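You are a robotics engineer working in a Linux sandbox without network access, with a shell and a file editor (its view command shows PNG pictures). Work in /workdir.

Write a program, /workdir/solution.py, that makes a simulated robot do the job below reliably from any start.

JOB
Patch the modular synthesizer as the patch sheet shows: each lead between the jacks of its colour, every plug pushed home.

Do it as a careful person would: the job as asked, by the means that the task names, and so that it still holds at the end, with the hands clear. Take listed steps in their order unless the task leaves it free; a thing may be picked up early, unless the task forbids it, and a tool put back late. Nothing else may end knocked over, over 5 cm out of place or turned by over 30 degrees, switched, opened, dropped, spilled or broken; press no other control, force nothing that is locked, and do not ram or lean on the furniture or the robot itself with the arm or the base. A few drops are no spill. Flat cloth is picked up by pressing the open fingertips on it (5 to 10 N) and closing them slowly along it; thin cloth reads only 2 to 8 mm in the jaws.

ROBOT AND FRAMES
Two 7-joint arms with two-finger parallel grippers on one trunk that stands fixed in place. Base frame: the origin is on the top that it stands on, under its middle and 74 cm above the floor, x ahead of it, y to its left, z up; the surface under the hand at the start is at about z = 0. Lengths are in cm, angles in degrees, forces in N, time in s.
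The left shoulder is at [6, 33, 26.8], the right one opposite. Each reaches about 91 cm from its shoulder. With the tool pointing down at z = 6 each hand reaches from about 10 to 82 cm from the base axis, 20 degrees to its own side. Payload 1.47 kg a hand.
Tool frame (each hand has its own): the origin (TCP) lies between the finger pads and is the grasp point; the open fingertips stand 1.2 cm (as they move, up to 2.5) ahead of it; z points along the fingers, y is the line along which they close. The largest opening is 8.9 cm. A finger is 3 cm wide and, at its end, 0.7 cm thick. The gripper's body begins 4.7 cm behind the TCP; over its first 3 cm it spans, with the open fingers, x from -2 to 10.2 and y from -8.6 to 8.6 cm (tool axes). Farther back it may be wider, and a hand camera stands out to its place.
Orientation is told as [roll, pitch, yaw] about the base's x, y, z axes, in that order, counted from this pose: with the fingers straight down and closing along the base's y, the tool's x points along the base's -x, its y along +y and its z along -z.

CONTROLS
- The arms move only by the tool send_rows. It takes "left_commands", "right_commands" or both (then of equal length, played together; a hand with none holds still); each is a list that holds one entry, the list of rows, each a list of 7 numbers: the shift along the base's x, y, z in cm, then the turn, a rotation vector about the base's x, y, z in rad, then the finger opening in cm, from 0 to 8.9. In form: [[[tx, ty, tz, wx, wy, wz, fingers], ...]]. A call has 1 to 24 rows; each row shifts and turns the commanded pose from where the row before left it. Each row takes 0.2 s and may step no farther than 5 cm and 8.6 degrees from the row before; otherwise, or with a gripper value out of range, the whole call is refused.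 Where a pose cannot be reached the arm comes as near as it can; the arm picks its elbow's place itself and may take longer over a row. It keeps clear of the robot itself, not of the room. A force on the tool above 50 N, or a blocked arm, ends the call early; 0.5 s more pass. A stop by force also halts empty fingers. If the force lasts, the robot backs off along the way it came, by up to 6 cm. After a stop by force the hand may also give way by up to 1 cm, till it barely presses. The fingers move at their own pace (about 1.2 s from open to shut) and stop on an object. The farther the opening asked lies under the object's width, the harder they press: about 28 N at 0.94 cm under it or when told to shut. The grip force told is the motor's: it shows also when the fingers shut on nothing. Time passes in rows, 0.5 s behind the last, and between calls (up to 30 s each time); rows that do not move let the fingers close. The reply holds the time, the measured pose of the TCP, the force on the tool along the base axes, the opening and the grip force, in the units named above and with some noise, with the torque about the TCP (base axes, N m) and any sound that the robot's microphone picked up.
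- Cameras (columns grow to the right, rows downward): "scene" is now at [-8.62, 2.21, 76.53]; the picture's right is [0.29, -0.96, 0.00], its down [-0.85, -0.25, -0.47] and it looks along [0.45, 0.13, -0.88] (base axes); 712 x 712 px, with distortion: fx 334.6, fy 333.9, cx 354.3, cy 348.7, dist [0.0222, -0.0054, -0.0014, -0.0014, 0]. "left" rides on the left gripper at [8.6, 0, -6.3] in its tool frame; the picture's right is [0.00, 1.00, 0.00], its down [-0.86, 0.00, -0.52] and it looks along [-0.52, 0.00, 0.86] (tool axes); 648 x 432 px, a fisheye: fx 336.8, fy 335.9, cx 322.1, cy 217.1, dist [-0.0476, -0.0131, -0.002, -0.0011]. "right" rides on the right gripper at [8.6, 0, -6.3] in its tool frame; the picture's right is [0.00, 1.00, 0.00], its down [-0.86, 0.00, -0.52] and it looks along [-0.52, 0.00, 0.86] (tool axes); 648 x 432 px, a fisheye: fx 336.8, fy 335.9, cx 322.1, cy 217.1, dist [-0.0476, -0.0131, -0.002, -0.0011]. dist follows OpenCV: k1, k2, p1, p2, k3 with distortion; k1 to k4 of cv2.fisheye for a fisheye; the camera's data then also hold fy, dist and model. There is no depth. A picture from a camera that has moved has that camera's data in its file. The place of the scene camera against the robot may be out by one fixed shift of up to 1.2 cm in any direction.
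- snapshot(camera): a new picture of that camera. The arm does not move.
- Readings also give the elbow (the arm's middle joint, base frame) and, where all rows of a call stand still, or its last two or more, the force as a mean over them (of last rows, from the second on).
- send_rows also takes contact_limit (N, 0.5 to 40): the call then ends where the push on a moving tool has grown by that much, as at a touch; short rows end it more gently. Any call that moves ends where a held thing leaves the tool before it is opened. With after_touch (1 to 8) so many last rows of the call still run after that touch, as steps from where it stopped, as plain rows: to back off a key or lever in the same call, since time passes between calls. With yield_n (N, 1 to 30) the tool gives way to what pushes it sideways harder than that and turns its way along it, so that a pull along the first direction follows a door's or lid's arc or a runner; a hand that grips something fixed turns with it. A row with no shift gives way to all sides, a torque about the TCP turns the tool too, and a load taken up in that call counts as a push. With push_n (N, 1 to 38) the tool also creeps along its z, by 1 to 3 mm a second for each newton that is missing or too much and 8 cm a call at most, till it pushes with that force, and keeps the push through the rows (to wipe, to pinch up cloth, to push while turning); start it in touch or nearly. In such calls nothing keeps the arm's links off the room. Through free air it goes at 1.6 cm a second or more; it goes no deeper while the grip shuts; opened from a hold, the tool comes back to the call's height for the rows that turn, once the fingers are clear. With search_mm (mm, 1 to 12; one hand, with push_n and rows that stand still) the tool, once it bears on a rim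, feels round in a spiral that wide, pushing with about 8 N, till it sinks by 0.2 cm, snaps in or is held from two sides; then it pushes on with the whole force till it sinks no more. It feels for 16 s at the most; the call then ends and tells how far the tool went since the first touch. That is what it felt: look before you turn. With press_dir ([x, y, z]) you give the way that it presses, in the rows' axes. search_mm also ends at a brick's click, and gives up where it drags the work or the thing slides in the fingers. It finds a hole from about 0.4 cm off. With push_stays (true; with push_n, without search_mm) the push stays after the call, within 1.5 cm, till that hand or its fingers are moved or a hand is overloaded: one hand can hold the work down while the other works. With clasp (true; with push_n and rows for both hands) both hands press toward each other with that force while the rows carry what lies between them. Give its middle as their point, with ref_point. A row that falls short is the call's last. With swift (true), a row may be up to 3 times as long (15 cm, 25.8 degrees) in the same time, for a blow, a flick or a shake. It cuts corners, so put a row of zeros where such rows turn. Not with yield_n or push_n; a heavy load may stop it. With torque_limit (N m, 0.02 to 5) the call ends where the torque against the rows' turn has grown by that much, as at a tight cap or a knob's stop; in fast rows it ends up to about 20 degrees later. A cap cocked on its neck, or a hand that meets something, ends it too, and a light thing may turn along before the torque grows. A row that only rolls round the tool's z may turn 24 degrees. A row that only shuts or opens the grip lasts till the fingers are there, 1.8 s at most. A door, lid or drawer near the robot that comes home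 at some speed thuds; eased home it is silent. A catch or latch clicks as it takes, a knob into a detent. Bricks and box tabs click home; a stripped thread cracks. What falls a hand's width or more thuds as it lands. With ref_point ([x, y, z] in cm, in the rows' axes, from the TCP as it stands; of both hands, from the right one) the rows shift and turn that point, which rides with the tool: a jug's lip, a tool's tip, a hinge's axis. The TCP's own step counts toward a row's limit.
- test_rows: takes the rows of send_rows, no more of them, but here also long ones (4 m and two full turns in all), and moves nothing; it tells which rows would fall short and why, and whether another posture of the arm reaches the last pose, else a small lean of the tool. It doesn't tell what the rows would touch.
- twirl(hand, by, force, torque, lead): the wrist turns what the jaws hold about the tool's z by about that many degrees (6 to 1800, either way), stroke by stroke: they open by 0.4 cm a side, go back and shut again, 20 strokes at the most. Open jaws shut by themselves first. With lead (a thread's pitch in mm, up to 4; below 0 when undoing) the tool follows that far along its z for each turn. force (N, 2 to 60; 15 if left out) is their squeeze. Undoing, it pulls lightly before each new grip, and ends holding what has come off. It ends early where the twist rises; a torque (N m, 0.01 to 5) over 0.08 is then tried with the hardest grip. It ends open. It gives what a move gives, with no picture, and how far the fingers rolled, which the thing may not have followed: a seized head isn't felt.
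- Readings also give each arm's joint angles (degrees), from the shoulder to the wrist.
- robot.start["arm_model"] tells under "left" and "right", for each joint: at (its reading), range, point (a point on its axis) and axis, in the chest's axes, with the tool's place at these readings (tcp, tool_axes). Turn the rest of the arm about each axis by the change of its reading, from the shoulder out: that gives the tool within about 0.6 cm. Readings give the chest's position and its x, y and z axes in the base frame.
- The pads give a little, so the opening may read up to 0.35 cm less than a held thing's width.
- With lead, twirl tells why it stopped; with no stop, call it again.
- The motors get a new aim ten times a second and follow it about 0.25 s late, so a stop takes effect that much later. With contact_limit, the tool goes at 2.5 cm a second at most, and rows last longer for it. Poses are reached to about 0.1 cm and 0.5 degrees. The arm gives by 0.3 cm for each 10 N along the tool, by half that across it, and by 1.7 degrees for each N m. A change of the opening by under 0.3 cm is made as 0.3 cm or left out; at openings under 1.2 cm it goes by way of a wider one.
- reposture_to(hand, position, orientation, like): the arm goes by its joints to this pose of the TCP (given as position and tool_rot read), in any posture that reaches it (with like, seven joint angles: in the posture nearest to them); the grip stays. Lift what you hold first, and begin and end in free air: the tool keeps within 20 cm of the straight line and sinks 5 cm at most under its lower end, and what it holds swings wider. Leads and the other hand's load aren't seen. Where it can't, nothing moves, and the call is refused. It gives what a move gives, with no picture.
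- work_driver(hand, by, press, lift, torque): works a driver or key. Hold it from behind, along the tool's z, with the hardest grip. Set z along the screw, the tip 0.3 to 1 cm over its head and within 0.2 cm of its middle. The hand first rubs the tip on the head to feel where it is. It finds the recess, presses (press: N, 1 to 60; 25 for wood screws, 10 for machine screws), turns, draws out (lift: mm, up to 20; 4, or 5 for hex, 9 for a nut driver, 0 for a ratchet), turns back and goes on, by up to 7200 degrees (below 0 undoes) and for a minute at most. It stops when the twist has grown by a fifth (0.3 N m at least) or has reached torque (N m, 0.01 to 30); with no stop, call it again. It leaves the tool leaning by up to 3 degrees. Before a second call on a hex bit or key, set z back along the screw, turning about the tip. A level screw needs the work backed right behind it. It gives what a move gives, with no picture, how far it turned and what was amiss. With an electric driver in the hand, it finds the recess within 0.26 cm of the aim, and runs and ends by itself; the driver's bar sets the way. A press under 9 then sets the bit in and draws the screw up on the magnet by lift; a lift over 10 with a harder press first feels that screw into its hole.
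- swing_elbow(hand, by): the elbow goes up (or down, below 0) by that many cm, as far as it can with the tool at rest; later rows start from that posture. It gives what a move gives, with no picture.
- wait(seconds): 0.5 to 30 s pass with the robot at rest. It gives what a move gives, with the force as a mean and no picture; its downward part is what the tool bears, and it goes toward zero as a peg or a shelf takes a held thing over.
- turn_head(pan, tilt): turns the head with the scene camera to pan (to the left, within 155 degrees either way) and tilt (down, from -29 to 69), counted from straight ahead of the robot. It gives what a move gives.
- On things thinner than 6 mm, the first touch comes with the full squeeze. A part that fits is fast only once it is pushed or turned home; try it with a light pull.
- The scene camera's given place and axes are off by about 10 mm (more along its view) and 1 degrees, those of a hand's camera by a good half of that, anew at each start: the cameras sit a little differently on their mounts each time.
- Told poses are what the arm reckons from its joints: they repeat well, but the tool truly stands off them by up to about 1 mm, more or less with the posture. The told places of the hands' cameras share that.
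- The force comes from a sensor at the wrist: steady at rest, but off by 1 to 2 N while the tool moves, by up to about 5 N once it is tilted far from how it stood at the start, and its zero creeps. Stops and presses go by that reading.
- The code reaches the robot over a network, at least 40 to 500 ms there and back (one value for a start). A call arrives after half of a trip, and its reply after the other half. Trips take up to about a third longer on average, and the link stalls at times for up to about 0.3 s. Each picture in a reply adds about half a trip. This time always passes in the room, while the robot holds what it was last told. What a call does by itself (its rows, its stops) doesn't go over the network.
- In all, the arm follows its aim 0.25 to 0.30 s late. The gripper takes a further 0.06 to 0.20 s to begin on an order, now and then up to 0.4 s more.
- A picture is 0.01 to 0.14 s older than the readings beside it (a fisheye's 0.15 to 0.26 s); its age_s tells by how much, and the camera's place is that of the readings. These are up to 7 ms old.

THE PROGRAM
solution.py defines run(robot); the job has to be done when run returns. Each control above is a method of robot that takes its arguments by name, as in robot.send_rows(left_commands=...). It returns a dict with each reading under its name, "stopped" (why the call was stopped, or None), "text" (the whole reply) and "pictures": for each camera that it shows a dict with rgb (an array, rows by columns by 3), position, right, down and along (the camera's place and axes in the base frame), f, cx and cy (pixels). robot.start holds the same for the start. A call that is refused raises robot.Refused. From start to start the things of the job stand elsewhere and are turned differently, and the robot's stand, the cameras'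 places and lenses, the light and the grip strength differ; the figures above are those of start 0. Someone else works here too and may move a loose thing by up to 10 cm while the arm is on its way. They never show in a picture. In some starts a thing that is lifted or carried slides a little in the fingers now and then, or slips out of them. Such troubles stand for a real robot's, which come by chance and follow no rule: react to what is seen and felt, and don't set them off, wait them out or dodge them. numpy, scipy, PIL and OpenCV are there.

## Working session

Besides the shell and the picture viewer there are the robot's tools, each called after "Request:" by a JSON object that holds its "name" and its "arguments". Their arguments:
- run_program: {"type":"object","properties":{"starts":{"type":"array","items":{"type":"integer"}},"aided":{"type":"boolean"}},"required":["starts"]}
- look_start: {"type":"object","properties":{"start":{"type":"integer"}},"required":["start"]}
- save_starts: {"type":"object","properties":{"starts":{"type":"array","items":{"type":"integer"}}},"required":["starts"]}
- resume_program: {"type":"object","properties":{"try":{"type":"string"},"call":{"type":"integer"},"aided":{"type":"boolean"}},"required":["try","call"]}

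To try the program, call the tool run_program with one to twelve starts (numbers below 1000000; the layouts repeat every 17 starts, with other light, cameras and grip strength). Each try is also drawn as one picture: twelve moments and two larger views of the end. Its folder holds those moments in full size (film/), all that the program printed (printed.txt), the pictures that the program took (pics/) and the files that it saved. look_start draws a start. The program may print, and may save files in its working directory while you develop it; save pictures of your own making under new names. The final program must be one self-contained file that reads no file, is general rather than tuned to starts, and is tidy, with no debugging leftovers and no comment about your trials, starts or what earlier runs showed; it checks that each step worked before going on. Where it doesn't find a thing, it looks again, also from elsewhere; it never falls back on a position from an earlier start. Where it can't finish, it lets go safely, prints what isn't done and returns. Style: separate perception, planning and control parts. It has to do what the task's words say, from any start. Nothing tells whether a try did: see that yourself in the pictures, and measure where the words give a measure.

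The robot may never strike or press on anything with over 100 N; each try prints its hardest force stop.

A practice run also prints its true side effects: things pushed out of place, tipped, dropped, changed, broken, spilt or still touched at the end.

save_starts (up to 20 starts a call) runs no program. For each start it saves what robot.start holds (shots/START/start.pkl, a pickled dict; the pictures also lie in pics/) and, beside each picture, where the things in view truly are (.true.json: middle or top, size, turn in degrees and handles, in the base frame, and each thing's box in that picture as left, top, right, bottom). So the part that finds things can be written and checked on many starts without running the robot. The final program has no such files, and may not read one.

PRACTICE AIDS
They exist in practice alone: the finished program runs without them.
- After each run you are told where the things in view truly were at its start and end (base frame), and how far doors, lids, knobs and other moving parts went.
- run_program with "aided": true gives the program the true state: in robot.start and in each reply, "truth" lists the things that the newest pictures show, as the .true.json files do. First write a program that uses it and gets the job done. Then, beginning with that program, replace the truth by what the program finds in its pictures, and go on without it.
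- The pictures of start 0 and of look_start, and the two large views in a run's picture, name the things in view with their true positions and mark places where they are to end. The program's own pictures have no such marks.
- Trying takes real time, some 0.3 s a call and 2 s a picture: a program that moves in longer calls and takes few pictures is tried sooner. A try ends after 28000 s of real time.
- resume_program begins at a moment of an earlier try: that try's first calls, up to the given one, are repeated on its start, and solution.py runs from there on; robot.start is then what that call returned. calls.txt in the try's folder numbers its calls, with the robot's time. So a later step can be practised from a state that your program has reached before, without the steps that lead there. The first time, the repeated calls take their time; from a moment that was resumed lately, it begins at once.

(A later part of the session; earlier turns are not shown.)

```bash
cd /workdir; cat src/b_see.py
```

```text
# =============================================================================
# Perception
# =============================================================================

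class Mount:
    """Where a hand camera sits in the tool frame; the rows of axes are right, down and along."""

    def __init__(self, place, axes):
        self.place, self.axes = place, axes

    @staticmethod
    def told(picture, tool_place, tool):
        place, axes = told_pose(picture)
        return Mount((place - tool_place) @ tool, axes @ tool)

    def moved(self, change):
        return Mount(self.place + change[:3], Rotation.from_rotvec(change[3:]).as_matrix() @ self.axes)


def told_pose(picture):
    axes = np.array([picture["right"], picture["down"], picture["along"]], float)
    return np.array(picture["position"], float), Rotation.from_matrix(axes).as_matrix()


class View:
    """A picture with its camera's pose and lens."""

    def __init__(self, picture, gain, mount=None, tool_frame=None):
        self.rgb = np.asarray(picture["rgb"], np.float32) * np.float32(gain)
        self.focal = np.array([picture["f"], picture.get("fy", picture["f"])])
        self.centre = np.array([picture["cx"], picture["cy"]])
        self.dist = np.r_[picture.get("dist", []), np.zeros(5)][:5]
        self.fisheye = picture.get("model") == "fisheye"
        self.tool_frame = tool_frame
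        self.place, self.axes = told_pose(picture)
        if mount is not None:
            self.remount(mount)

    def remount(self, mount):
        tool_place, tool = self.tool_frame
        self.place, self.axes = tool_place + tool @ mount.place, mount.axes @ tool.T

    def project(self, points):
        local = (np.asarray(points, float) - self.place) @ self.axes.T
        k = self.dist
        radius = np.hypot(local[..., :1], local[..., 1:2]) + 1e-9
        angle = np.arctan2(radius, local[..., 2:])
        if self.fisheye:
            a2 = angle ** 2
            flat = local[..., :2] / radius * angle * (1 + a2 * (k[0] + a2 * (k[1] + a2 * (k[2] + a2 * k[3]))))
        else:
            flat = local[..., :2] / np.maximum(local[..., 2:], 1e-6)
            r2 = (flat ** 2).sum(axis=-1, keepdims=True)
            skew = np.array([k[3], k[2]])
            flat = flat * (1 + r2 * (k[0] + r2 * (k[1] + r2 * k[4])) + 2 * (flat @ skew)[..., None]) + r2 * skew
        return np.where(angle < 1.0, flat * self.focal + self.centre, -1e3)

    def shows(self, points, border=2.0):
        pixels = self.project(points)
        return np.all((pixels > border) & (pixels < np.array(self.rgb.shape[1::-1]) - 1 - border), axis=-1)

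    def sample(self, image, points):
        return read_pixels(image, self.project(points))


def read_pixels(image, pixels):
    pixels = np.float32(pixels)
    return cv2.remap(image, pixels[..., 0], pixels[..., 1], cv2.INTER_LINEAR)


def grid(first, second, cell):
    """Two coordinate planes over the spans (from, to), in steps of cell."""
    return np.meshgrid(*(np.linspace(a, b, round(abs(b - a) / cell) + 1) for a, b in (first, second)), indexing="ij")


def blurred(image, sigma):
    return cv2.GaussianBlur(np.float32(image), (0, 0), sigma)


def disc(diameter):
    size = 2 * int(diameter / 2) + 1
    return cv2.getStructuringElement(cv2.MORPH_ELLIPSE, (size, size))


def likeness(rgb, colour):
    """How much each pixel has of a lead's colour: about 1 on the lead, 0 on grey and other hues."""
    hue, strength = COLOURS[colour]
    red, green, blue = np.moveaxis(rgb, -1, 0)
    a, b = red - (green + blue) / 2, (green - blue) * 0.866
    cos, sin, _ = heading(hue)
    along, across = a * cos + b * sin, np.abs(b * cos - a * sin)
    return np.float32(np.clip((along - 1.2 * across) / (rgb.max(axis=-1) + 8.0) / strength, 0.0, 1.3))


def best_match(image, pattern):
    scores = cv2.matchTemplate(np.float32(image), np.float32(pattern), cv2.TM_CCOEFF_NORMED)
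    _, score, _, (column, row) = cv2.minMaxLoc(np.nan_to_num(scores, posinf=0.0))
    return score, row, column


# ---- The synthesizer --------------------------------------------------------

def panel_pattern(cell):
    """How light the panel is, with its row of light and dark modules: (back, left, lightness)."""
    back, left = grid((9.2, -3.6), (16.4, -16.4), cell)
    column, aside = np.divmod(left + 3 * COLUMN_PITCH, COLUMN_PITCH)
    aside -= COLUMN_PITCH / 2
    label = (np.abs(back - 5.05) < 0.6) & (np.abs(aside) < 2.4)
    knob = np.hypot(back - ROW_PITCH / 2 - KNOB_BEHIND, aside) < 1.0
    return back, left, blurred(np.where(label, 0.8 - 0.6 * (column % 2), column % 2) * ~knob, 0.25 / cell)


def lightness(view):
    return blurred(np.log(view.rgb.mean(axis=2) + 15.0), 1.0)


def find_panel(view, least=0.65):
    """The panel's rough pose, or None if its pattern matches less well than that."""
    cell = 0.4
    back, left, pattern = panel_pattern(cell)
    grey, found = lightness(view), []
    backs, lefts = grid((64.0, 0.0), (76.0, -30.0), cell)
    for yaw in np.arange(-30.0, 31.0, 2.0):
        points = Panel([0.0, 0.0, PANEL_HEIGHT], yaw).point(backs, lefts)
        score, row, column = best_match(np.where(view.shows(points), view.sample(grey, points), grey.mean()), pattern)
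        found.append((score, yaw, points[row + round(back[0, 0] / cell), column + round(left[0, 0] / cell)]))
    score, yaw, middle = max(found, key=lambda match: match[0])
    return Panel(middle, yaw) if score > least else None


def modules_agree(view, panel):
    """Whether the modules show as this pose tells, rather than a row or a column of jacks off."""
    back, left, pattern = panel_pattern(0.4)
    grey, scores = lightness(view), []
    for rows, columns in itertools.product((0, -1, 1), repeat=2):
        points = panel.point(back + rows * ROW_PITCH, left + columns * COLUMN_PITCH)
        shown = view.shows(points)
        scores.append(np.corrcoef(view.sample(grey, points)[shown], pattern[shown])[0, 1] if shown.sum() > 200 else 0.0)
    return scores[0] > max(0.3, *scores[1:])


def find_jacks(view, panel, reach, jacks=JACKS):
    """The pixels of those jacks that show as a dark hole in a light ring near their places."""
    cell, half = 1 / 30, 14
    ring_y, ring_x = grid((-half, half), (-half, half), 1)
    radius, angle = np.hypot(ring_x, ring_y) * cell, np.arctan2(ring_y, ring_x)
    hole, kernels = radius < 0.14, []
    for sector in np.arange(8) * np.pi / 4:
        arc = (np.cos(angle - sector) > 0.8) & (radius > 0.3) & (radius < 0.45)
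        kernels.append(np.float32(arc / arc.sum() - hole / hole.sum()))
    span = (round(reach / cell) + half) * cell
    back, left = grid((span, -span), (span, -span), cell)
    grey, found = np.log(view.rgb.mean(axis=2) + 10.0), {}
    for jack in jacks:
        points = Panel(panel.jack(jack), panel.yaw).point(back, left)
        if not view.shows(points).all():
            continue
        image = view.sample(grey, points)
        scores = np.min([cv2.filter2D(image, -1, kernel) for kernel in kernels], axis=0)[half:-half, half:-half]
        _, score, _, (column, row) = cv2.minMaxLoc(scores)
        if score > 0.4:
            window = np.s_[row:row + 2 * half + 1, column:column + 2 * half + 1]
            near = image[window]
            level = (near[hole].mean() + np.median(near[(radius > 0.3) & (radius < 0.45)])) / 2
            weight = np.maximum(level - near, 0.0) * (radius < 0.27)
            found[jack] = view.project(np.tensordot(weight, points[window], 2) / weight.sum())
    return found


def fit_panel(views, panel, mount, jacks, least):
    """Fits the panel's pose to the jacks in the views, and with it the camera's mount if one is given.

    Gives (panel, mount), or None if fewer than `least` jacks a view agree. Few jacks are only sought nearby."""
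    def posed(values):
        moved = mount.moved(values[4:]) if mount else None
        for view in views if mount else ():
            view.remount(moved)
        return Panel(panel.middle + values[:3], panel.yaw + values[3]), moved

    def misses(values):
        fitted = posed(values)[0]
        return np.array([view.project(fitted.jack(jack)) - pixel for view, jack, pixel in seen])

    doubt = np.array([3.0, 3.0, 0.5, 5.0] + [1.0] * 3 + [0.02] * 3 if mount else [3.0, 3.0, 0.5, 5.0])
    values = np.zeros(len(doubt))
    for reach in (1.7, 0.7, 0.3) if least >= 3 else (0.5, 0.3):
        fitted = posed(values)[0]
        seen = [(view, *item) for view in views for item in find_jacks(view, fitted, reach, jacks).items()]
        if len(seen) < least:
            return None
        values = least_squares(lambda v: np.r_[misses(v).ravel(), 0.3 * v / doubt], values, x_scale=doubt,
                               loss="soft_l1" if reach > 1.0 else "cauchy", f_scale=0.5).x
    agreeing = np.sum(np.linalg.norm(misses(values), axis=1) < 1.2)
    return posed(values) if agreeing >= max(least * len(views), 0.7 * len(seen)) else None


def neutral_gain(views, panel):
    """The gains of red, green and blue that make the panel's light grey modules grey."""
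    back, aside = grid((2.5, -3.0), (-2.2, 2.2), 0.5)
    points = np.concatenate([panel.point(back, (2.5 - column) * COLUMN_PITCH + aside) for column in (0, 4)])
    rgb = np.concatenate([view.sample(view.rgb, points)[view.shows(points)] for view in views]) + 1.0
    return 1.0 / np.median(rgb / rgb.mean(axis=1, keepdims=True), axis=0)


# ---- The patch sheet --------------------------------------------------------

def find_sheet(view, panel):
    """The pose of the sheet behind the panel by its diagram of the modules, or None."""
    cell = 0.25

    def marks(image):
        return blurred(image, 0.45 / cell) - blurred(image, 1.5 / cell)

    v, u = grid((SHEET_FRAME[1] + 0.5, SHEET_FRAME[0] - 0.5), (-20.5, 20.5), cell)
    aside = u % SHEET_PITCH - SHEET_PITCH / 2
    drawn = np.any([np.hypot(aside, v - row) < 0.85 for row in (*SHEET_ROWS, SHEET_KNOBS)], axis=0)
    lines = (np.abs(aside) > SHEET_PITCH / 2 - cell) | np.any([np.abs(v - edge) < cell for edge in SHEET_FRAME], axis=0)
    pattern = marks(-np.maximum(drawn * (np.abs(u) < 3 * SHEET_PITCH), 0.3 * lines))
    dark = np.log(view.rgb.min(axis=2) + 25.0)

    def matched(sheet, sideways, upward):
        vs, us = grid((v[0, 0] + upward, v[-1, 0] - upward), (u[0, 0] - sideways, u[0, -1] + sideways), cell)
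        points = sheet.point(us, vs)
        image = np.where(view.shows(points), view.sample(dark, points), np.median(dark))
        score, row, column = best_match(np.clip(marks(image), -0.3, 0.3), pattern)
        return score, Sheet(sheet.point(column * cell - sideways, upward - row * cell), sheet.yaw)

    foot = panel.middle * [1.0, 1.0, 0.0]
    found = [matched(Sheet(foot + [behind, 0.0, 0.0], yaw), 25.0, 2.0)
             for behind in np.arange(12.0, 44.0, 2.0) for yaw in np.arange(-18.0, 19.0, 6.0)]
    score, sheet = max(found, key=lambda match: match[0])
    for step in (1.0, 0.5, 0.25):
        found = [matched(Sheet(sheet.foot + back * step * unit(sheet.point(0.0, 19.0) - view.place),
                               sheet.yaw + 2.5 * step * yaw), 1.0, 1.0) for back in (-1, 0, 1) for yaw in (-1, 0, 1)]
        score, sheet = max(found, key=lambda match: match[0])
    return sheet if score > 0.55 else None


def read_patch(view, sheet):
    """The two jacks of each colour on the sheet, or None unless all twelve can be read."""
    cell = 0.1
    v, u = grid((1.4, -1.4), (-1.4, 1.4), cell)
    vs, us = grid((SHEET_FRAME[1], SHEET_FRAME[0]), (-19.0, 19.0), 0.5)
    rgb = view.sample(view.rgb, sheet.point(us, vs)).reshape(-1, 3)
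    paper = np.median(rgb[rgb.sum(axis=1) >= np.median(rgb.sum(axis=1))], axis=0) + 1.0
    patch = {}
    for jack in JACKS:
        points = sheet.point(u + sheet.disc(jack)[0], v + sheet.disc(jack)[1])
        if not view.shows(points).all():
            return None
        rgb = view.sample(view.rgb, points) * (200.0 / paper)
        scores = {colour: cv2.erode(likeness(blurred(rgb, 1.5), colour), disc(0.9 / cell), borderValue=0).max()
                  for colour in COLOURS}
        colour = max(scores, key=scores.get)
        if scores[colour] > 0.45:
            patch.setdefault(colour, []).append(jack)
        elif np.median(rgb.min(axis=2)[np.hypot(u, v) < 0.6]) < 100.0:
            return None
    return patch if patch and all(len(jacks) == 2 for jacks in patch.values()) else None


# ---- The leads --------------------------------------------------------------

def colour_map(view, colour, points, cell):
    """The likeness over a plane of points, less what broad things behind the lead have of it."""
    image = blurred(view.sample(likeness(blurred(view.rgb, 0.7), colour), points), 0.08 / cell)
    broad = np.minimum(cv2.morphologyEx(image, cv2.MORPH_OPEN, disc(2.6 / cell)), 0.7)
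    return (image - broad) / (1.0 - broad)


def spot_plugs(view, colour, middle, first, second, half):
    """Plugs of a colour that lie in a square of the plane through middle, the clearest first."""
    cell = 0.1
    a, b = grid((-half, half), (-half, half), cell)
    points = middle + a[..., None] * first + b[..., None] * second
    image = colour_map(view, colour, points, cell)
    thick = cv2.morphologyEx(image, cv2.MORPH_OPEN, disc(0.9 / cell))
    level = np.clip(0.6 * cv2.dilate(thick, np.ones((41, 41))), 0.18, 0.42)
    count, labels = cv2.connectedComponents(np.uint8(thick > level))
    found = []
    for label in range(1, count):
        cells = np.argwhere(labels == label)
        if not 1.2 < len(cells) * cell ** 2 < 7.5:
            continue
        centre = cells.mean(axis=0)
        spread, axes = np.linalg.eigh(np.cov(cells.T))
        width, length = np.sqrt(12.0 * spread) * cell
        if not (width < 1.9 and 1.9 < length < 5.0 and length > 1.6 * width):
            continue
        beyond = length / 2 + np.array([0.5, 0.8, 1.1, 1.4])
        fan = np.multiply.outer(np.linspace(-0.35, 0.35, 7), axes[:, 0])
        ends = [np.mean(read_pixels(image, (centre + (beyond[:, None, None] * sign * axes[:, 1] + fan) / cell)
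                                    [..., ::-1]).max(axis=1)) for sign in (1.0, -1.0)]
        if max(ends) < 0.25 or max(ends) - min(ends) < 0.15:
            continue
        way = axes[:, 1] * (1.0 if ends[0] < ends[1] else -1.0)
        front = centre * cell - half + way * length / 2
        score = thick[labels == label].mean() + abs(ends[0] - ends[1])
        found.append((score, Plug(middle + front @ [first, second], way @ [first, second])))
    return [plug for _, plug in sorted(found, key=lambda item: -item[0])]


def spot_lying(view, colour, middle, half):
    return spot_plugs(view, colour, middle, heading(0.0), heading(90.0), half)


def spot_upright(view, colour, middle, half):
    plugs = spot_plugs(view, colour, middle, unit(np.cross(UP, middle - view.place)), UP, half)
    return [plug for plug in plugs if plug.way[2] < -0.55]


def outline(view, plug):
    """Points on the outline of a plug's barrel, and for each the way out of it."""
    side = unit(np.cross(plug.way, view.place - plug.behind(BARREL / 2)))
    near = np.cross(side, plug.way)
    stations = plug.behind(np.linspace(0.4, BARREL - 0.3, 8))
    front_rim = near * np.tanh(8.0 * unit(plug.front - view.place) @ plug.way)
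    rim = [plug.front + (BARREL_R - 0.05) * (np.sin(a) * side + np.cos(a) * front_rim) for a in (-0.7, -0.5, 0.5, 0.7)]
    return (np.r_[stations + BARREL_R * side, stations - BARREL_R * side, rim],
            np.array([side] * 8 + [-side] * 8 + [plug.way] * 4))


def edges_near(image, pixels, normals, reach):
    """How far along each normal the likeness falls off most steeply; NaN where it does not."""
    steps = np.arange(-reach - 1.0, reach + 1.01, 0.25)
    along = normals[:, ::-1] * [1.0, -1.0]
    profile = np.mean([read_pixels(image, (pixels + k * along)[:, None] + steps[:, None] * normals[:, None])
                       for k in (-1.0, 0.0, 1.0)], axis=0)
    fall, steps = profile[:, :-8] - profile[:, 8:], steps[4:-4]
    best = (fall * np.exp(-0.3 * (steps / reach) ** 2)).argmax(axis=1)
    peak = fall[np.arange(len(fall)), best]
    weight = np.maximum(fall - 0.6 * peak[:, None], 0.0) * (np.abs(steps - steps[best, None]) < 2.5) + 1e-9
    return np.where(peak > 0.1, weight @ steps / weight.sum(axis=1), np.nan)


def fit_plug(views, colour, plug, doubt):
    """Fits a plug to its barrel's outline in the views, or gives None if that does not show.

    doubt: how far its place (three values) and its way (three values) may be from the given ones."""
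    doubt = np.r_[doubt, 0.5]
    images = [likeness(blurred(view.rgb, 0.7), colour) for view in views]

    def posed(values):
        return Plug(plug.front + values[:3], plug.way + values[3:6])

    def misses(values):
        return np.concatenate([((view.project(outline(view, posed(values))[0]) - pixels) * normals).sum(axis=1)
                               + values[6] - edges for view, (pixels, normals, edges) in zip(views, seen)])

    values = np.zeros(7)
    for reach in (0.45, 0.3, 0.15):
        seen = []
        for view, image in zip(views, images):
            points, outward = outline(view, posed(values))
            pixels = view.project(points)
            normals = view.project(points + 0.01 * outward) - pixels
            normals /= np.linalg.norm(normals, axis=1, keepdims=True) + 1e-9
            scale = view.focal[0] / np.linalg.norm(plug.front - view.place)
            seen.append((pixels, normals, edges_near(image, pixels, normals, max(2.0, round(reach * scale)))))
        values = least_squares(lambda v: np.r_[np.nan_to_num(misses(v)), 0.4 * v / doubt], values,
                               x_scale=doubt, loss="soft_l1", f_scale=0.6).x
    good = (np.abs(np.nan_to_num(misses(values), nan=9.0)) < 1.5).reshape(len(views), -1)
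    sides_show = np.all(good[:, :8].sum(axis=1) >= 4) and np.all(good[:, 8:16].sum(axis=1) >= 4)
    return posed(values) if sides_show and good[:, 16:].sum() >= 2 else None


def find_lying(view, colour, middle, half, panel):
    """The plugs of a colour that lie near a place, on the table, in a tray or on the panel."""
    found = []
    for on_panel, height in ((False, LYING_HEIGHT), (True, panel.middle[2] + BARREL_R)):
        for rough in spot_lying(view, colour, np.r_[middle[:2], height], half):
            plug = fit_plug([view], colour, rough, [1.0, 1.0, 0.01, 0.2, 0.2, 0.001])
            if plug and panel.carries(plug.behind(BARREL / 2)) == on_panel:
                found.append(plug)
    return found


def find_hanging(view, colour, middle, half):
    for rough in spot_upright(view, colour, middle, half):
        plug = fit_plug([view], colour, rough, [2.0, 2.0, 2.0, 0.15, 0.15, 0.15])
        if plug:
            return plug
    return None


def triangulate(sightings, colour):
    """A hanging plug from how it shows in two views: where the sight lines cross, then fitted to both."""
    views, plugs = zip(*sightings)
    sights = [unit(plug.front - view.place) for view, plug in sightings]
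    across = [np.eye(3) - np.outer(sight, sight) for sight in sights]
    front = np.linalg.lstsq(sum(across), sum(a @ view.place for a, view in zip(across, views)), rcond=None)[0]
    way = np.cross(*(np.cross(sight, plug.way) for sight, plug in zip(sights, plugs)))
    return fit_plug(views, colour, Plug(front, -way * np.sign(way[2])), [1.0, 1.0, 1.0, 0.1, 0.1, 0.1])


def barrel_ends(view, colour, plug):
    """How far behind their places on the plug's axis the front and the rear of its barrel show, or None."""
    side = unit(np.cross(plug.way, view.place - plug.front))
    near = np.cross(side, plug.way)
    image, cell = likeness(blurred(view.rgb, 0.7), colour), 0.02
    slides = np.arange(-2.2, 2.21, cell)

    def rise(station, asides, facing):
        points = [plug.behind(station + slides) + aside * side + facing * np.sqrt(BARREL_R ** 2 - aside ** 2) * near
                  for aside in asides]
        profile = np.minimum(view.sample(image, np.array(points)), 0.6).mean(axis=0)
        return np.correlate(np.pad(profile, (15, 14), "edge"), np.repeat([-1.0, 1.0], 15) / 15)

    front, rear = rise(0.0, (-0.08, 0.0, 0.08), 1.0), -rise(BARREL, (-0.42, 0.42), -1.0)
    spread = round(0.5 / cell)
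    best = np.argmax(front + 0.5 * cv2.dilate(np.float32(rear), np.ones((2 * spread + 1, 1))).ravel())
    if front[best] < 0.25:
        return None
    return slides[best], slides[np.argmax(rear - (np.abs(np.arange(len(rear)) - best) > spread))]


def stands_in(view, colour, place):
    """How much of a barrel of this colour shows upright over a jack, from 0 to 1."""
    plug = Plug(place, -UP)
    side = unit(np.cross(UP, view.place - place))
    points = np.array([plug.behind(np.linspace(0.3, BARREL, 12)) + aside * side for aside in (-0.3, 0.0, 0.3)])
    return np.mean(view.sample(likeness(blurred(view.rgb, 0.7), colour), points) > 0.4)


def find_cable(views, colour, tails):
    """The cable between two tails, as the points that have its colour in nearly all views and hang together."""
    box = np.mgrid[-15.0:15.0:0.3, -15.0:15.0:0.3, -9.0:14.0:0.3].reshape(3, -1).T + tails.mean(axis=0)
    points = box[cdist(box, tails).sum(axis=1) < CABLE]
    missed = np.zeros(len(points))
    for view in views:
        image = cv2.dilate(likeness(blurred(view.rgb, 0.7), colour), np.ones((3, 3)))
        columns, rows = np.clip(view.project(points).round().astype(int), -1, image.shape[::-1]).T
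        missed += np.pad(image, (0, 1))[rows, columns] < 0.4
        points, missed = (values[missed <= len(views) - 3] for values in (points, missed))
    points = np.r_[tails, points[::len(points) // 2500 + 1]]
    steps = cdist(points, points)
    stations = dijkstra(steps * (steps < 2.0), indices=[0, 1])
    linked = stations.min(axis=0) < 0.7 * CABLE
    return Cable(tails, points[linked], stations[:, linked])
```

```bash
cd /workdir; cat src/c_plan.py
```

```text
# =============================================================================
# Planning
# =============================================================================

class ArmModel:
    """An arm's kinematics, and the joint motion that follows a row of poses."""

    # For each ball on the arm, from the wrist to the stand: its link, how far along that it is, and its radius.
    LINK_BALLS = (np.repeat(np.arange(4), (6, 3, 5, 7)), np.concatenate([np.linspace(0, 1, n) for n in (6, 3, 5, 7)]),
                  np.repeat([6.5, 7.0, 7.5, 6.3], (6, 3, 5, 7)))

    def __init__(self, start, hand):
        model = start["arm_model"][hand]
        chest, axes = np.array(start["chest position"]), np.array(start["chest axes"])
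        self.side = SIDE[hand]
        self.zero, self.limits = np.array(model["at"]), np.array(model["range"])
        self.points = np.array(model["point"]) @ axes + chest
        self.axes = np.array([unit(axis) for axis in np.array(model["axis"]) @ axes])
        self.tcp = np.array(model["tcp"]) @ axes + chest
        self.tool = Rotation.from_matrix((np.array(model["tool_axes"]) @ axes).T).as_matrix()

    def forward(self, joints):
        """The tool's place and axes, and a point and the axis of each joint."""
        turns = Rotation.from_rotvec(self.axes * np.radians(joints - self.zero)[:, None]).as_matrix()
        spin, shift = np.eye(3), np.zeros(3)
        points, axes = np.zeros((7, 3)), np.zeros((7, 3))
        for i in range(7):
            points[i], axes[i] = spin @ self.points[i] + shift, spin @ self.axes[i]
            spin = spin @ turns[i]
            shift = points[i] - spin @ self.points[i]
        return spin @ self.tcp + shift, spin @ self.tool, points, axes

    def reach(self, pose, joints, locked=(), steps=12):
        """The nearest joint angles that give the pose, or None."""
        goal = tool_axes(pose)
        low, high = self.limits[:, 0] + 1.0, self.limits[:, 1] - 1.0
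        for _ in range(steps):
            place, tool, points, axes = self.forward(joints)
            off = goal @ tool.T
            twist = 0.5 * np.array([off[2, 1] - off[1, 2], off[0, 2] - off[2, 0], off[1, 0] - off[0, 1]])
            error = np.r_[pose[:3] - place, 20.0 * twist]
            if np.linalg.norm(error) < 0.1:
                return joints
            jacobian = np.r_[np.cross(axes, place - points).T, 20.0 * axes.T]
            jacobian[:, list(locked)] = 0.0
            for _ in range(2):
                step = jacobian.T @ np.linalg.solve(jacobian @ jacobian.T + np.eye(6), error)
                jacobian[:, ((joints <= low) & (step < 0)) | ((joints >= high) & (step > 0))] = 0.0
            step *= min(1.0, 0.25 / (np.abs(step).max() + 1e-9))
            joints = np.clip(joints + np.degrees(step), low, high)
        return None

    def balls(self, joints, shape):
        """Balls (x, y, z, radius) that cover the hand, the forearm, the rest of the arm and the motors beside that."""
        place, tool, points, axes = self.forward(joints)
        shoulder, elbow, wrist = points[1], points[3], points[5]
        bend = wrist + 0.65 * axes[4] * ((elbow - wrist) @ axes[4])
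        corners = np.array([wrist, bend, elbow, shoulder, shoulder * [1.0, 1.0, 0.0]])
        link, share, radius = self.LINK_BALLS
        arm = np.column_stack([corners[link] + share[:, None] * (corners[link + 1] - corners[link]), radius])
        motors = arm[link == 2] - 6.0 * self.side * np.c_[np.linspace(axes[3], axes[1], 5), np.zeros(5)]
        return np.column_stack([shape[:, :3] @ tool.T + place, shape[:, 3]]), arm[link < 2], arm[link >= 2], motors


def hand_balls(opening, held=None):
    """Balls (x, y, z, radius) in the tool frame that cover a hand and its plug, whose tail is the last."""
    half, knuckle = opening / 2, 4.5 + 0.31 * opening
    one_side = [(x, half + 0.35, z, 0.35) for x in (-1.15, 0.0, 1.15) for z in (2.08, 1.2)]
    one_side += [(x, half + 0.65, z, 0.7) for x in (-0.85, 0.85) for z in (0.2, -1.0)]
    one_side += [(0.0, half + 1.0, -2.3, 1.6), (0.0, (half + 1.0 + knuckle) / 2, -3.4, 1.6),
                 (0.0, knuckle, -4.4, 1.7), (0.0, 3.0, -6.9, 2.5), (0.0, 2.1, -10.0, 3.3),
                 (-4.3, 0.6, -9.8, 1.9), (-4.3, 0.6, -11.0, 1.9)]
    one_side += [(x, 1.25, z, 0.4) for x, z in ((9.75, -5.7), (10.9, -7.75), (7.7, -7.05), (8.85, -9.0))]
    balls = one_side + [(x, -y, z, r) for x, y, z, r in one_side]
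    balls += [(0.0, 0.0, -6.9, 2.5), (9.3, 0.0, -7.4, 1.7), (6.8, 0.0, -9.0, 1.6), (4.5, 0.0, -9.8, 1.6),
              (0.0, 0.0, -14.0, 4.3), (0.0, 0.0, -18.0, 4.6), (0.0, -5.3, -17.0, 1.8),
              (0.0, 0.0, -22.0, 5.0), (0.0, 0.0, -26.0, 5.3)]
    if held is not None:
        balls += [(*held.behind(-0.9), 0.5), (*held.behind(0.4), 0.6), (*held.behind(BARREL + TAIL), 0.3)]
    return np.array(balls)


class Room:
    """What the arms have to keep clear of, as boxes."""

    def __init__(self):
        self.boxes = {}
        self.put("table", [40.0, 0.0, -10.0], np.eye(3), [100.0, 200.0, 10.0])
        self.put("mast", [-2.0, 0.0, 35.0], np.eye(3), [6.0, 5.0, 35.0])
        self.put("head", [-5.0, 1.0, 76.0], np.eye(3), [9.0, 9.0, 8.0])

    def put(self, name, middle, axes, half):
        self.boxes[name] = (np.asarray(middle, float), axes, np.asarray(half, float))

    @contextlib.contextmanager
    def having(self, name, *box):
        self.put(name, *box)
        try:
            yield
        finally:
            del self.boxes[name]

    def put_synth(self, panel, filled):
        axes = turn(panel.yaw)
        self.boxes = {name: box for name, box in self.boxes.items() if name not in JACKS}
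        self.put("case", panel.point(2.6, 0.0, -PANEL_HEIGHT / 2), axes, [7.1, 18.0, PANEL_HEIGHT / 2])
        for column in range(6):
            self.put(f"knob {column}", panel.knob(column), axes, [1.1, 1.1, KNOB_HEIGHT + 0.3])
        for jack in filled:
            self.put(jack, panel.jack(jack), axes, [BARREL_R, BARREL_R, BARREL + TAIL + 0.5])

    def put_sheet(self, sheet):
        width, height = SHEET_SIZE
        axes = np.c_[sheet.back, sheet.right, sheet.up]
        self.put("sheet", sheet.point(0.0, height / 2) + 4.0 * sheet.back, axes, [5.0, width / 2 + 1, height / 2 + 1])
        self.put("wall", sheet.foot + 40.0 * heading(0.0), np.eye(3), [20.0, 200.0, 150.0])

    def clearance(self, balls, without=()):
        middles, axes, halves = (np.array(part) for part in
                                 zip(*(box for name, box in self.boxes.items() if name not in without)))
        beyond = np.abs((balls[None, :, :3] - middles[:, None]) @ axes) - halves[:, None]
        distance = np.linalg.norm(np.maximum(beyond, 0.0), axis=2) + np.minimum(beyond.max(axis=2), 0.0)
        return distance.min(axis=0) - balls[:, 3]


def sampled(starts, ways, speed=4.0):
    """Poses, one a row, that lead each hand through its waypoints in step with the other."""
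    poses = {hand: [starts[hand]] for hand in ways}
    legs = len(next(iter(ways.values())))
    for leg in range(legs):
        moves = {hand: ways[hand][leg] - poses[hand][-1] for hand in ways}
        rows = max(max(np.linalg.norm(m[:3]) / speed, np.linalg.norm(m[3:]) / 8.2) for m in moves.values())
        steps = np.ones(max(1, int(np.ceil(rows))))
        if rows > 2.5:
            steps = np.r_[[0.3, 0.7] if leg == 0 else [1.0], steps[2:], [0.7, 0.3] if leg == legs - 1 else [1.0]]
        for hand in ways:
            poses[hand] += list(poses[hand][-1] + np.outer(np.cumsum(steps) / steps.sum(), moves[hand]))
    return poses


def calmed(poses):
    """The poses averaged over the time of one swing of a hanging lead, so that it is left without any."""
    padded = np.pad(poses, ((4, 4), (0, 0)), "edge")
    return list(np.mean([padded[k:len(padded) - 4 + k] for k in range(5)], axis=0))


def gaps(balls, others):
    return (cdist(balls[:, :3], others[:, :3]) - others[:, 3]).min(axis=1) - balls[:, 3]


class HandState:
    def __init__(self, pose, joints, opening, held):
        self.pose, self.joints, self.opening, self.held = pose, joints, opening, held
        self.shape = hand_balls(max(opening, 2 * BARREL_R), held)


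def changed(state, hand, **changes):
    now = {name: getattr(state[hand], name) for name in ("pose", "joints", "opening", "held")}
    return {**state, hand: HandState(**{**now, **changes})}


class Planner:
    """Tries motions out on the arms' models. A state maps each hand to a HandState."""

    SPAN = 23.0  # how far apart the tails of a lead's plugs may be with slack in its cable

    def __init__(self, start):
        self.models = {hand: ArmModel(start, hand) for hand in HANDS}
        self.room = Room()
        self.anchor = None  # the tail of the plug that is home, while the lead's other plug is not

    def clearances(self, state, joints, moving, without=()):
        parts = {hand: self.models[hand].balls(joints[hand], state[hand].shape) for hand in HANDS}
        found = []
        for hand in moving:
            tool, forearm, rest, motors = parts[hand]
            outer, other = np.r_[tool, forearm], np.vstack(parts[OTHER[hand]])
            found += [self.room.clearance(outer, without), gaps(tool, rest), gaps(np.r_[outer, motors], other) - 1.0]
        tails = [parts[hand][0][-1, :3] for hand in HANDS if state[hand].held] + [self.anchor]
        if len(tails) > 1 and tails[1] is not None:
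            found.append([self.SPAN - np.linalg.norm(tails[0] - tails[1])])
        return np.concatenate(found)

    def fits(self, hand_state, pose, without=()):
        """Whether the hand itself has room at a pose."""
        balls = np.c_[hand_state.shape[:, :3] @ tool_axes(pose).T + pose[:3], hand_state.shape[:, 3]]
        return self.room.clearance(balls, without).min() >= 0.0

    def trial(self, state, ways, margin=0.0, without=()):
        """The state after the ways, or None if they are not free. What is tight at first may stay as tight."""
        poses = sampled({hand: state[hand].pose for hand in ways}, ways, 3.0)
        joints = {hand: state[hand].joints for hand in HANDS}
        needed = np.minimum(self.clearances(state, joints, ways, without) - 0.3, margin)
        for row in range(1, len(next(iter(poses.values())))):
            for hand in ways:
                joints[hand] = self.models[hand].reach(poses[hand][row], joints[hand])
                if joints[hand] is None:
                    return None
            if np.any(self.clearances(state, joints, ways, without) < needed):
                return None
        for hand in ways:
            state = changed(state, hand, pose=ways[hand][-1], joints=joints[hand])
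        return state

    def upright(self, hand, pose, locked=(2,)):
        """Joint angles for a pose with the elbow over the line from shoulder to wrist, or None."""
        model = self.models[hand]
        out = bearing(pose[:3] - 24.0 * tool_axes(pose)[:, 2] - model.points[0])
        guess = [-SIDE[hand] * out, 0.0, 0.0, 100.0, 0.0, 70.0, -SIDE[hand] * wrapped(out - pose[3] - 180.0)]
        return model.reach(pose, np.clip(guess, *model.limits.T), locked, steps=40)

    def promising(self, state, goals):
        """Whether the hands could be at the goals at all."""
        if not all(self.fits(state[hand], goal) for hand, goal in goals.items()):
            return False
        joints = {hand: self.upright(hand, goals[hand], ()) if hand in goals else state[hand].joints for hand in HANDS}
        return all(each is not None for each in joints.values()) and self.clearances(state, joints, goals).min() > -3.0

    def swing(self, state, hand, pose):
        """The state with the arm upright at a pose, if it can turn its joints straight there."""
        goal = self.upright(hand, pose)
        if goal is None:
            return None
        joints = {each: state[each].joints for each in HANDS}
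        for joints[hand] in np.linspace(joints[hand], goal, 20)[1:]:
            if self.clearances(state, joints, [hand]).min() < 3.0:
                return None
        return changed(state, hand, pose=pose, joints=goal)

    def elbow_rise(self, state, hand):
        """How far the elbow has room to go up with the hand at rest."""
        joints = {each: state[each].joints for each in HANDS}
        needed = np.minimum(self.clearances(state, joints, [hand]) - 0.3, 1.5)
        joints[hand] = self.upright(hand, state[hand].pose)
        if joints[hand] is None or np.any(self.clearances(state, joints, [hand]) < needed):
            return 0.0
        now, raised = (self.models[hand].forward(each)[2][3, 2] for each in (state[hand].joints, joints[hand]))
        return raised - now

    def wound(self, state, hand, goal):
        """The goal, with its yaw counted the way round that the wrist can turn."""
        base, now = self.models[hand].points[0], state[hand]
        swing = wrapped(bearing(goal[:3] - base) - bearing(now.pose[:3] - base))
        options = wrapped(goal[3] - now.pose[3]) + np.array([0.0, -360.0, 360.0])
        wrist = now.joints[6] + SIDE[hand] * (options - swing)
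        return np.r_[goal[:3], now.pose[3] + options[np.abs(wrist).argmin()], goal[4]]

    def routes(self, state, goals):
        """Ways to the goals, the simplest first."""
        starts = {hand: state[hand].pose for hand in goals}

        def over(hand, rise):
            height = max(starts[hand][2], goals[hand][2]) + rise
            return [np.r_[pose[:2], height, pose[3:]] for pose in (starts[hand], goals[hand])] + [goals[hand]]

        yield {hand: [goals[hand]] for hand in goals}
        for rise in (0.0, 6.0, 14.0):
            yield {hand: over(hand, rise) for hand in goals}
        for ahead, aside in ((8.0, 0.0), (0.0, 8.0), (0.0, 22.0)):
            yield {hand: [shifted((starts[hand] + goals[hand]) / 2, [ahead, SIDE[hand] * aside, 4.0]), goals[hand]]
                   for hand in goals}
        if len(goals) == 2:
            for rise, first in itertools.product((0.0, 12.0), HANDS):
                second = OTHER[first]
                yield {first: over(first, rise) + [goals[first]] * 3, second: [starts[second]] * 3 + over(second, rise)}

    def route(self, state, goals, then=lambda after: True):
        """A free way to the goals after which `then` holds, and the state after it; or None."""
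        if not self.promising(state, goals):
            return None
        goals = {hand: self.wound(state, hand, goal) for hand, goal in goals.items()}
        for margin in (1.5, 0.2):
            for ways in self.routes(state, goals):
                after = self.trial(state, ways, margin)
                if after:
                    return (ways, after) if then(after) else None
        return None

    def approach(self, state, hand, pose, then=lambda after: True):
        """As route, for an empty hand that may first swing to a pose higher up: (that pose or None, ways)."""
        found = self.route(state, {hand: pose}, then)
        if found:
            return None, found[0]
        high = backed(np.r_[pose[:2], max(pose[2] + 6.0, 24.0), pose[3], pose[4] / 2], 8.0)
        swung = self.swing(state, hand, high)
        found = swung and self.route(swung, {hand: pose}, then)
        return (high, found[0]) if found else None


# ---- Grips and poses --------------------------------------------------------

STAGE_HEIGHT, PICK_HEIGHT, HANG_HEIGHT, HANG_DROP = 7.0, 5.0, 46.5, 30.8
PICK_OPENING, TAKE_OPENING, RELEASE_OPENING = 2.5, 3.2, 2.2
CABLE_OPENING, CABLE_GRIP = 2.4, np.array([0.0, 0.0, 1.3])
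ROCK, STAND_GAP = 5.0, 8.7
TAKE_LEANS = np.array([55.0, 40.0, 70.0, 25.0, 85.0])
LEANS = (15.0, 30.0, 0.0, 45.0, -15.0, 60.0, -30.0, 80.0, -50.0, 100.0, 125.0, 150.0)


def slanted(slant):
    cos, sin, _ = heading(slant)
    return np.array([sin, 0.0, cos])


def standoff(grip):
    """How far the barrel's front stands ahead of the fingers."""
    return min((grip.front - corner) @ grip.way for corner in (HEEL, TOE))


def is_usable(grip):
    """Whether a plug that is held so can be plugged in."""
    return (15.0 < grip.slant < 42.0 and 0.0 < standoff(grip) < 1.7
            and (grip.front - HEEL) @ slanted(grip.slant + 90.0) > 0.2)


def upright_grip(slant=32.0):
    """The grip on a plug that hangs or stands, with its cable clear of the gripper's body."""
    way, start = slanted(slant), np.array([-0.2, 0.0, TOE[2]])
    return Plug(start + way * ((TOE - start) @ way + 0.6), way)


def lying_grip(slant):
    """The grip on a lying plug when the lower corner of the fingertips is just off the ground."""
    corner, up = (HEEL, slanted(slant + 90.0)) if slant > 0 else (TOE, slanted(slant - 90.0))
    return Plug(corner + np.interp(abs(slant), (30.0, 90.0), (2.1, 2.8)) * slanted(slant) + 0.43 * up, slanted(slant))


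def lean_along(plug, yaw):
    return np.degrees(np.arctan2(-plug.way @ heading(yaw), -plug.way[2]))


def grasp_pose(plug, grip, yaw):
    """The pose at a yaw in which a plug lies in the fingers as the grip tells."""
    return pose_with(grip.front, plug.squeezed(heading(yaw + 90.0)).front, yaw, lean_along(plug, yaw) - grip.slant)


def pick_pose(plug, grip):
    return grasp_pose(plug, grip, bearing(-plug.way * np.sign(grip.slant)))


def over_jack(grip, place, height, lean):
    """The pose with the held plug upright, its tip so high over a place, and the hand leaning that way."""
    return pose_with(grip.tip, place + height * UP, 180.0 + lean, -grip.slant)


def backed(pose, distance):
    return shifted(pose, -distance * tool_axes(pose)[:, 2])


def viewing(mount, target, yaw, pitch, distance):
    """The pose in which a hand camera sees the target a little above its picture's middle."""
    return pose_with(mount.place + distance * unit(mount.axes[2] - 0.15 * mount.axes[1]), target, yaw, pitch)


def waiting(hand, panel):
    """Where an empty hand is out of the other's way, and ready to take a hanging plug."""
    return np.array([34.0, panel.middle[1] + (12.0 if hand == "left" else -55.0), 32.0, 180.0 + 45.0 * SIDE[hand], -15.0])


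def viewpoints(plug, yaw):
    """Two poses from which a hanging plug shows before it is taken at this yaw."""
    pose, back, aside = grasp_pose(Plug(plug.front, -UP), upright_grip(), yaw), -heading(yaw), heading(yaw + 90.0)
    return [shifted(pose, 7.0 * back + 5.0 * aside + 6.0 * UP), shifted(pose, 5.0 * back - 5.0 * aside + 5.0 * UP)]


def search_offsets(yaw):
    """Places round a jack to try the pin at, reaching farthest where the grip is known least."""
    cells = [(0.2 * (along + 0.5 * (across % 2)), 0.17 * across) for along in range(-3, 4) for across in range(-1, 2)]
    cells.sort(key=lambda cell: np.hypot(cell[0], 2.2 * cell[1]))
    return [along * heading(yaw) + across * heading(yaw + 90.0) for along, across in cells[:13]]


# ---- Plans for the steps of the job -----------------------------------------

def chosen(plans, failures):
    """One of the plans, another one after each failure; None if there is none."""
    plans = list(itertools.islice(plans, failures + 1))
    return plans[failures % len(plans)] if plans else None


def lead_order(patch):
    """The colours so ordered that no plug stands behind a jack, where the hand is, when that is filled."""
    def blocked(order):
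        turn_of = {jack: place for place, colour in enumerate(order) for jack in patch[colour]}
        return sum(turn_of[column, 0] < turn_of.get((column, 1), -1) for column, row in turn_of if row == 0)

    return min(itertools.permutations(sorted(patch)), key=blocked)


def pick_plans(planner, state, plugs, panel):
    """Ways to pick up one of the plugs, those with a usable grip first: (hand, plug, grip, approach)."""
    for slant, plug in itertools.product((30.0, 36.0, 40.0, 60.0, 90.0, -90.0), plugs):
        grip = lying_grip(slant)
        for hand in sorted(HANDS, key=lambda hand: SIDE[hand] * (panel.middle[1] - plug.front[1])):
            ready, pose = changed(state, hand, opening=PICK_OPENING), pick_pose(plug, grip)
            approach = planner.fits(ready[hand], pose) and planner.approach(
                ready, hand, shifted(pose, PICK_HEIGHT * UP),
                lambda after: planner.trial(after, {hand: [shifted(after[hand].pose, -PICK_HEIGHT * UP)]}))
            if approach:
                yield hand, plug, grip, approach
                break


def hang_plans(planner, state, holder, panel):
    """Ways to lift a lead clear and hold it up beside the synthesizer: (ways, state after them)."""
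    now = state[holder].pose
    for (ahead, aside), yaw in itertools.product(((33.0, 33.0), (38.0, 30.0), (29.0, 36.0)), (160.0, 210.0, 120.0, 185.0)):
        goal = planner.wound(state, holder, np.array([ahead, panel.middle[1] - aside, HANG_HEIGHT, yaw, 0.0]))
        if not planner.promising(state, {holder: goal}):
            continue
        for lifted_at, turned in itertools.product((30.0, 37.0), (0.5, 0.8, 0.2)):
            lifted = np.r_[max(now[0], lifted_at), now[1], HANG_HEIGHT, now[3] + turned * (goal[3] - now[3]), 0.0]
            after = planner.trial(state, {holder: [lifted, goal]}, 1.0)
            if after:
                yield {holder: [lifted, goal]}, after
                break


def free_plug(pose, grip):
    """The plug that should hang from a hand at this pose."""
    return Plug(pose[:3] + 4.0 * np.sign(grip.slant) * heading(pose[3]) - HANG_DROP * UP, -UP)


def hanging_cable(room, plug):
    return room.having("cable", plug.behind(BARREL) + 10.0 * UP, np.eye(3), [0.8, 0.8, 14.0])


def reach_for(planner, state, taker, plug, yaw):
    """The opening for taking a hanging plug at a yaw and the way to it, with the hand under its cable; or None."""
    grip = upright_grip(33.0 + max(0.0, lean_along(plug, yaw)))
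    opening = TAKE_OPENING + 3.5 * abs(plug.way @ heading(yaw + 90.0))
    step = 4.5 * heading(yaw)
    found = is_usable(grip) and planner.route(
        changed(state, taker, opening=opening), {taker: shifted(grasp_pose(plug, grip, yaw), -step)},
        lambda after: planner.trial(after, {taker: [shifted(after[taker].pose, step)]}, 0.5, ["cable"]))
    return (opening, found[0][taker] + [shifted(found[1][taker].pose, step)]) if found else None


def sighting_plan(planner, state, taker, plug):
    """The yaw at which a hanging plug can be seen and then taken, and the approach to the first look; or None."""
    state = changed(state, taker, opening=TAKE_OPENING)
    with hanging_cable(planner.room, plug):
        for yaw in 180.0 + SIDE[taker] * TAKE_LEANS:
            first, second = viewpoints(plug, yaw)
            approach = planner.approach(state, taker, first, lambda seeing: planner.route(
                seeing, {taker: second}, lambda after: reach_for(planner, after, taker, plug, yaw)))
            if approach:
                return yaw, approach
    return None


def take_plan(planner, state, taker, plug, yaw):
    """As reach_for, at the nearest yaw that suits how the plug hangs."""
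    with hanging_cable(planner.room, plug):
        yaws = sorted(180.0 + SIDE[taker] * TAKE_LEANS, key=lambda other: abs(other - yaw))
        return next(filter(None, (reach_for(planner, state, taker, plug, other) for other in yaws)), None)


def insertion_plans(planner, state, hand, place):
    """Ways that bring the held plug over a jack, and the lead's other plug along if that is held too."""
    grip, partner = state[hand].held, OTHER[hand]
    depth = STAGE_HEIGHT + PIN - max(0.0, 0.5 - standoff(grip))

    def goes_home(after):
        home = shifted(after[hand].pose, -depth * UP)
        return planner.trial(changed(after, hand, held=None, opening=RELEASE_OPENING), {hand: [home, backed(home, 5.0)]})

    released = changed(state, hand, held=None, opening=RELEASE_OPENING)[hand]
    for lean in LEANS:
        goals = [{hand: over_jack(grip, place, STAGE_HEIGHT, SIDE[hand] * lean)}]
        rocked = pose_with(grip.tip, place + (STAGE_HEIGHT - depth + 0.4) * UP, goals[0][hand][3], -grip.slant - ROCK)
        if not (planner.fits(released, shifted(goals[0][hand], -depth * UP)) and planner.fits(released, rocked)):
            continue
        if state[partner].held:
            goals = [{**goals[0], partner: over_jack(state[partner].held, place + 17.0 * heading(SIDE[partner] * way),
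                                                     10.0, SIDE[partner] * outward)}
                     for way, outward in ((90.0, 30.0), (90.0, 50.0), (110.0, 65.0), (70.0, 15.0))]
        found = next(filter(None, (planner.route(state, each, goes_home) for each in goals)), None)
        if found:
            yield found[0]


def unplug_plan(planner, state, hand, jack, place):
    """The pose in which to grip a plug that is home, and the approach to it; or None."""
    state = changed(state, hand, opening=RELEASE_OPENING)
    for lean in LEANS:
        pose = grasp_pose(Plug(place, -UP), upright_grip(), 180.0 + SIDE[hand] * lean)
        approach = planner.fits(state[hand], pose, [jack]) and planner.approach(
            state, hand, backed(pose, 7.0),
            lambda after: planner.trial(after, {hand: [backed(after[hand].pose, -7.0)]}, without=[jack]))
        if approach:
            return pose, approach
    return None


def stand_gap(planner, cable):
    """How near a cable comes to the axis of an arm's stand."""
    stands = [model.points[0, :2] for model in planner.models.values()]
    return np.percentile(cdist(cable.points[:, :2], stands).min(axis=1), 1.0)


def drawn_back(cable, end, station, panel):
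    """A place behind the jacks at which a point of a cable leaves little slack in it."""
    near, far = cable.tails[end], cable.tails[1 - end]
    outward = np.sign((near - far) @ heading(panel.yaw + 90.0))
    places = [near + 2.5 * UP + (station - 4.5) * heading(panel.yaw + outward * angle) for angle in range(50, -51, -5)]
    return next((place for place in places if np.linalg.norm(place - far) < CABLE - station - 2.5), None)


def drawing_plans(planner, state, cable, others, panel):
    """Ways to draw a cable back from the arm's stand: (hand, approach, pose of the grip, poses of the pull)."""
    for station, end, pitch in itertools.product((9.0, 10.0, 8.0, 7.0, 11.0, 6.0), (0, 1), (-25.0, -10.0, -38.0)):
        piece, goal = cable.piece(end, station), drawn_back(cable, end, station, panel)
        if piece is None or goal is None or abs(piece[1][2]) > 0.75 or (goal - piece[0]) @ heading(panel.yaw) < 3.0:
            continue
        hand = "left" if cable.tails[end][1] > cable.tails[1 - end][1] else "right"
        ready, pose = changed(state, hand, opening=CABLE_OPENING), pose_with(CABLE_GRIP, piece[0], bearing(piece[1]), pitch)
        swept = np.abs((others - pose[:3]) @ tool_axes(pose) - [0.0, 0.0, -1.0]) < [1.7, CABLE_OPENING / 2 + 0.4, 3.6]
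        if swept.all(axis=1).sum() > 3:
            continue
        swing = np.clip(wrapped(bearing(cable.tails[1 - end] - goal) - pose[3]), -90.0, 90.0)
        top = (piece[0] + goal) / 2 + 2.0 * UP
        pull = [pose_with(CABLE_GRIP, top, pose[3] + swing / 2, pitch), pose_with(CABLE_GRIP, goal, pose[3] + swing, pitch)]

        def goes_on(after):
            rounds = [0.0, 0.0, 0.0, after[hand].pose[3] - pose[3], 0.0]
            return planner.trial(after, {hand: [each + rounds for each in (pose, *pull, backed(pull[-1], 6.0))]})

        approach = planner.fits(ready[hand], pose) and planner.approach(ready, hand, backed(pose, 7.0), goes_on)
        if approach:
            yield hand, approach, pose, pull
```

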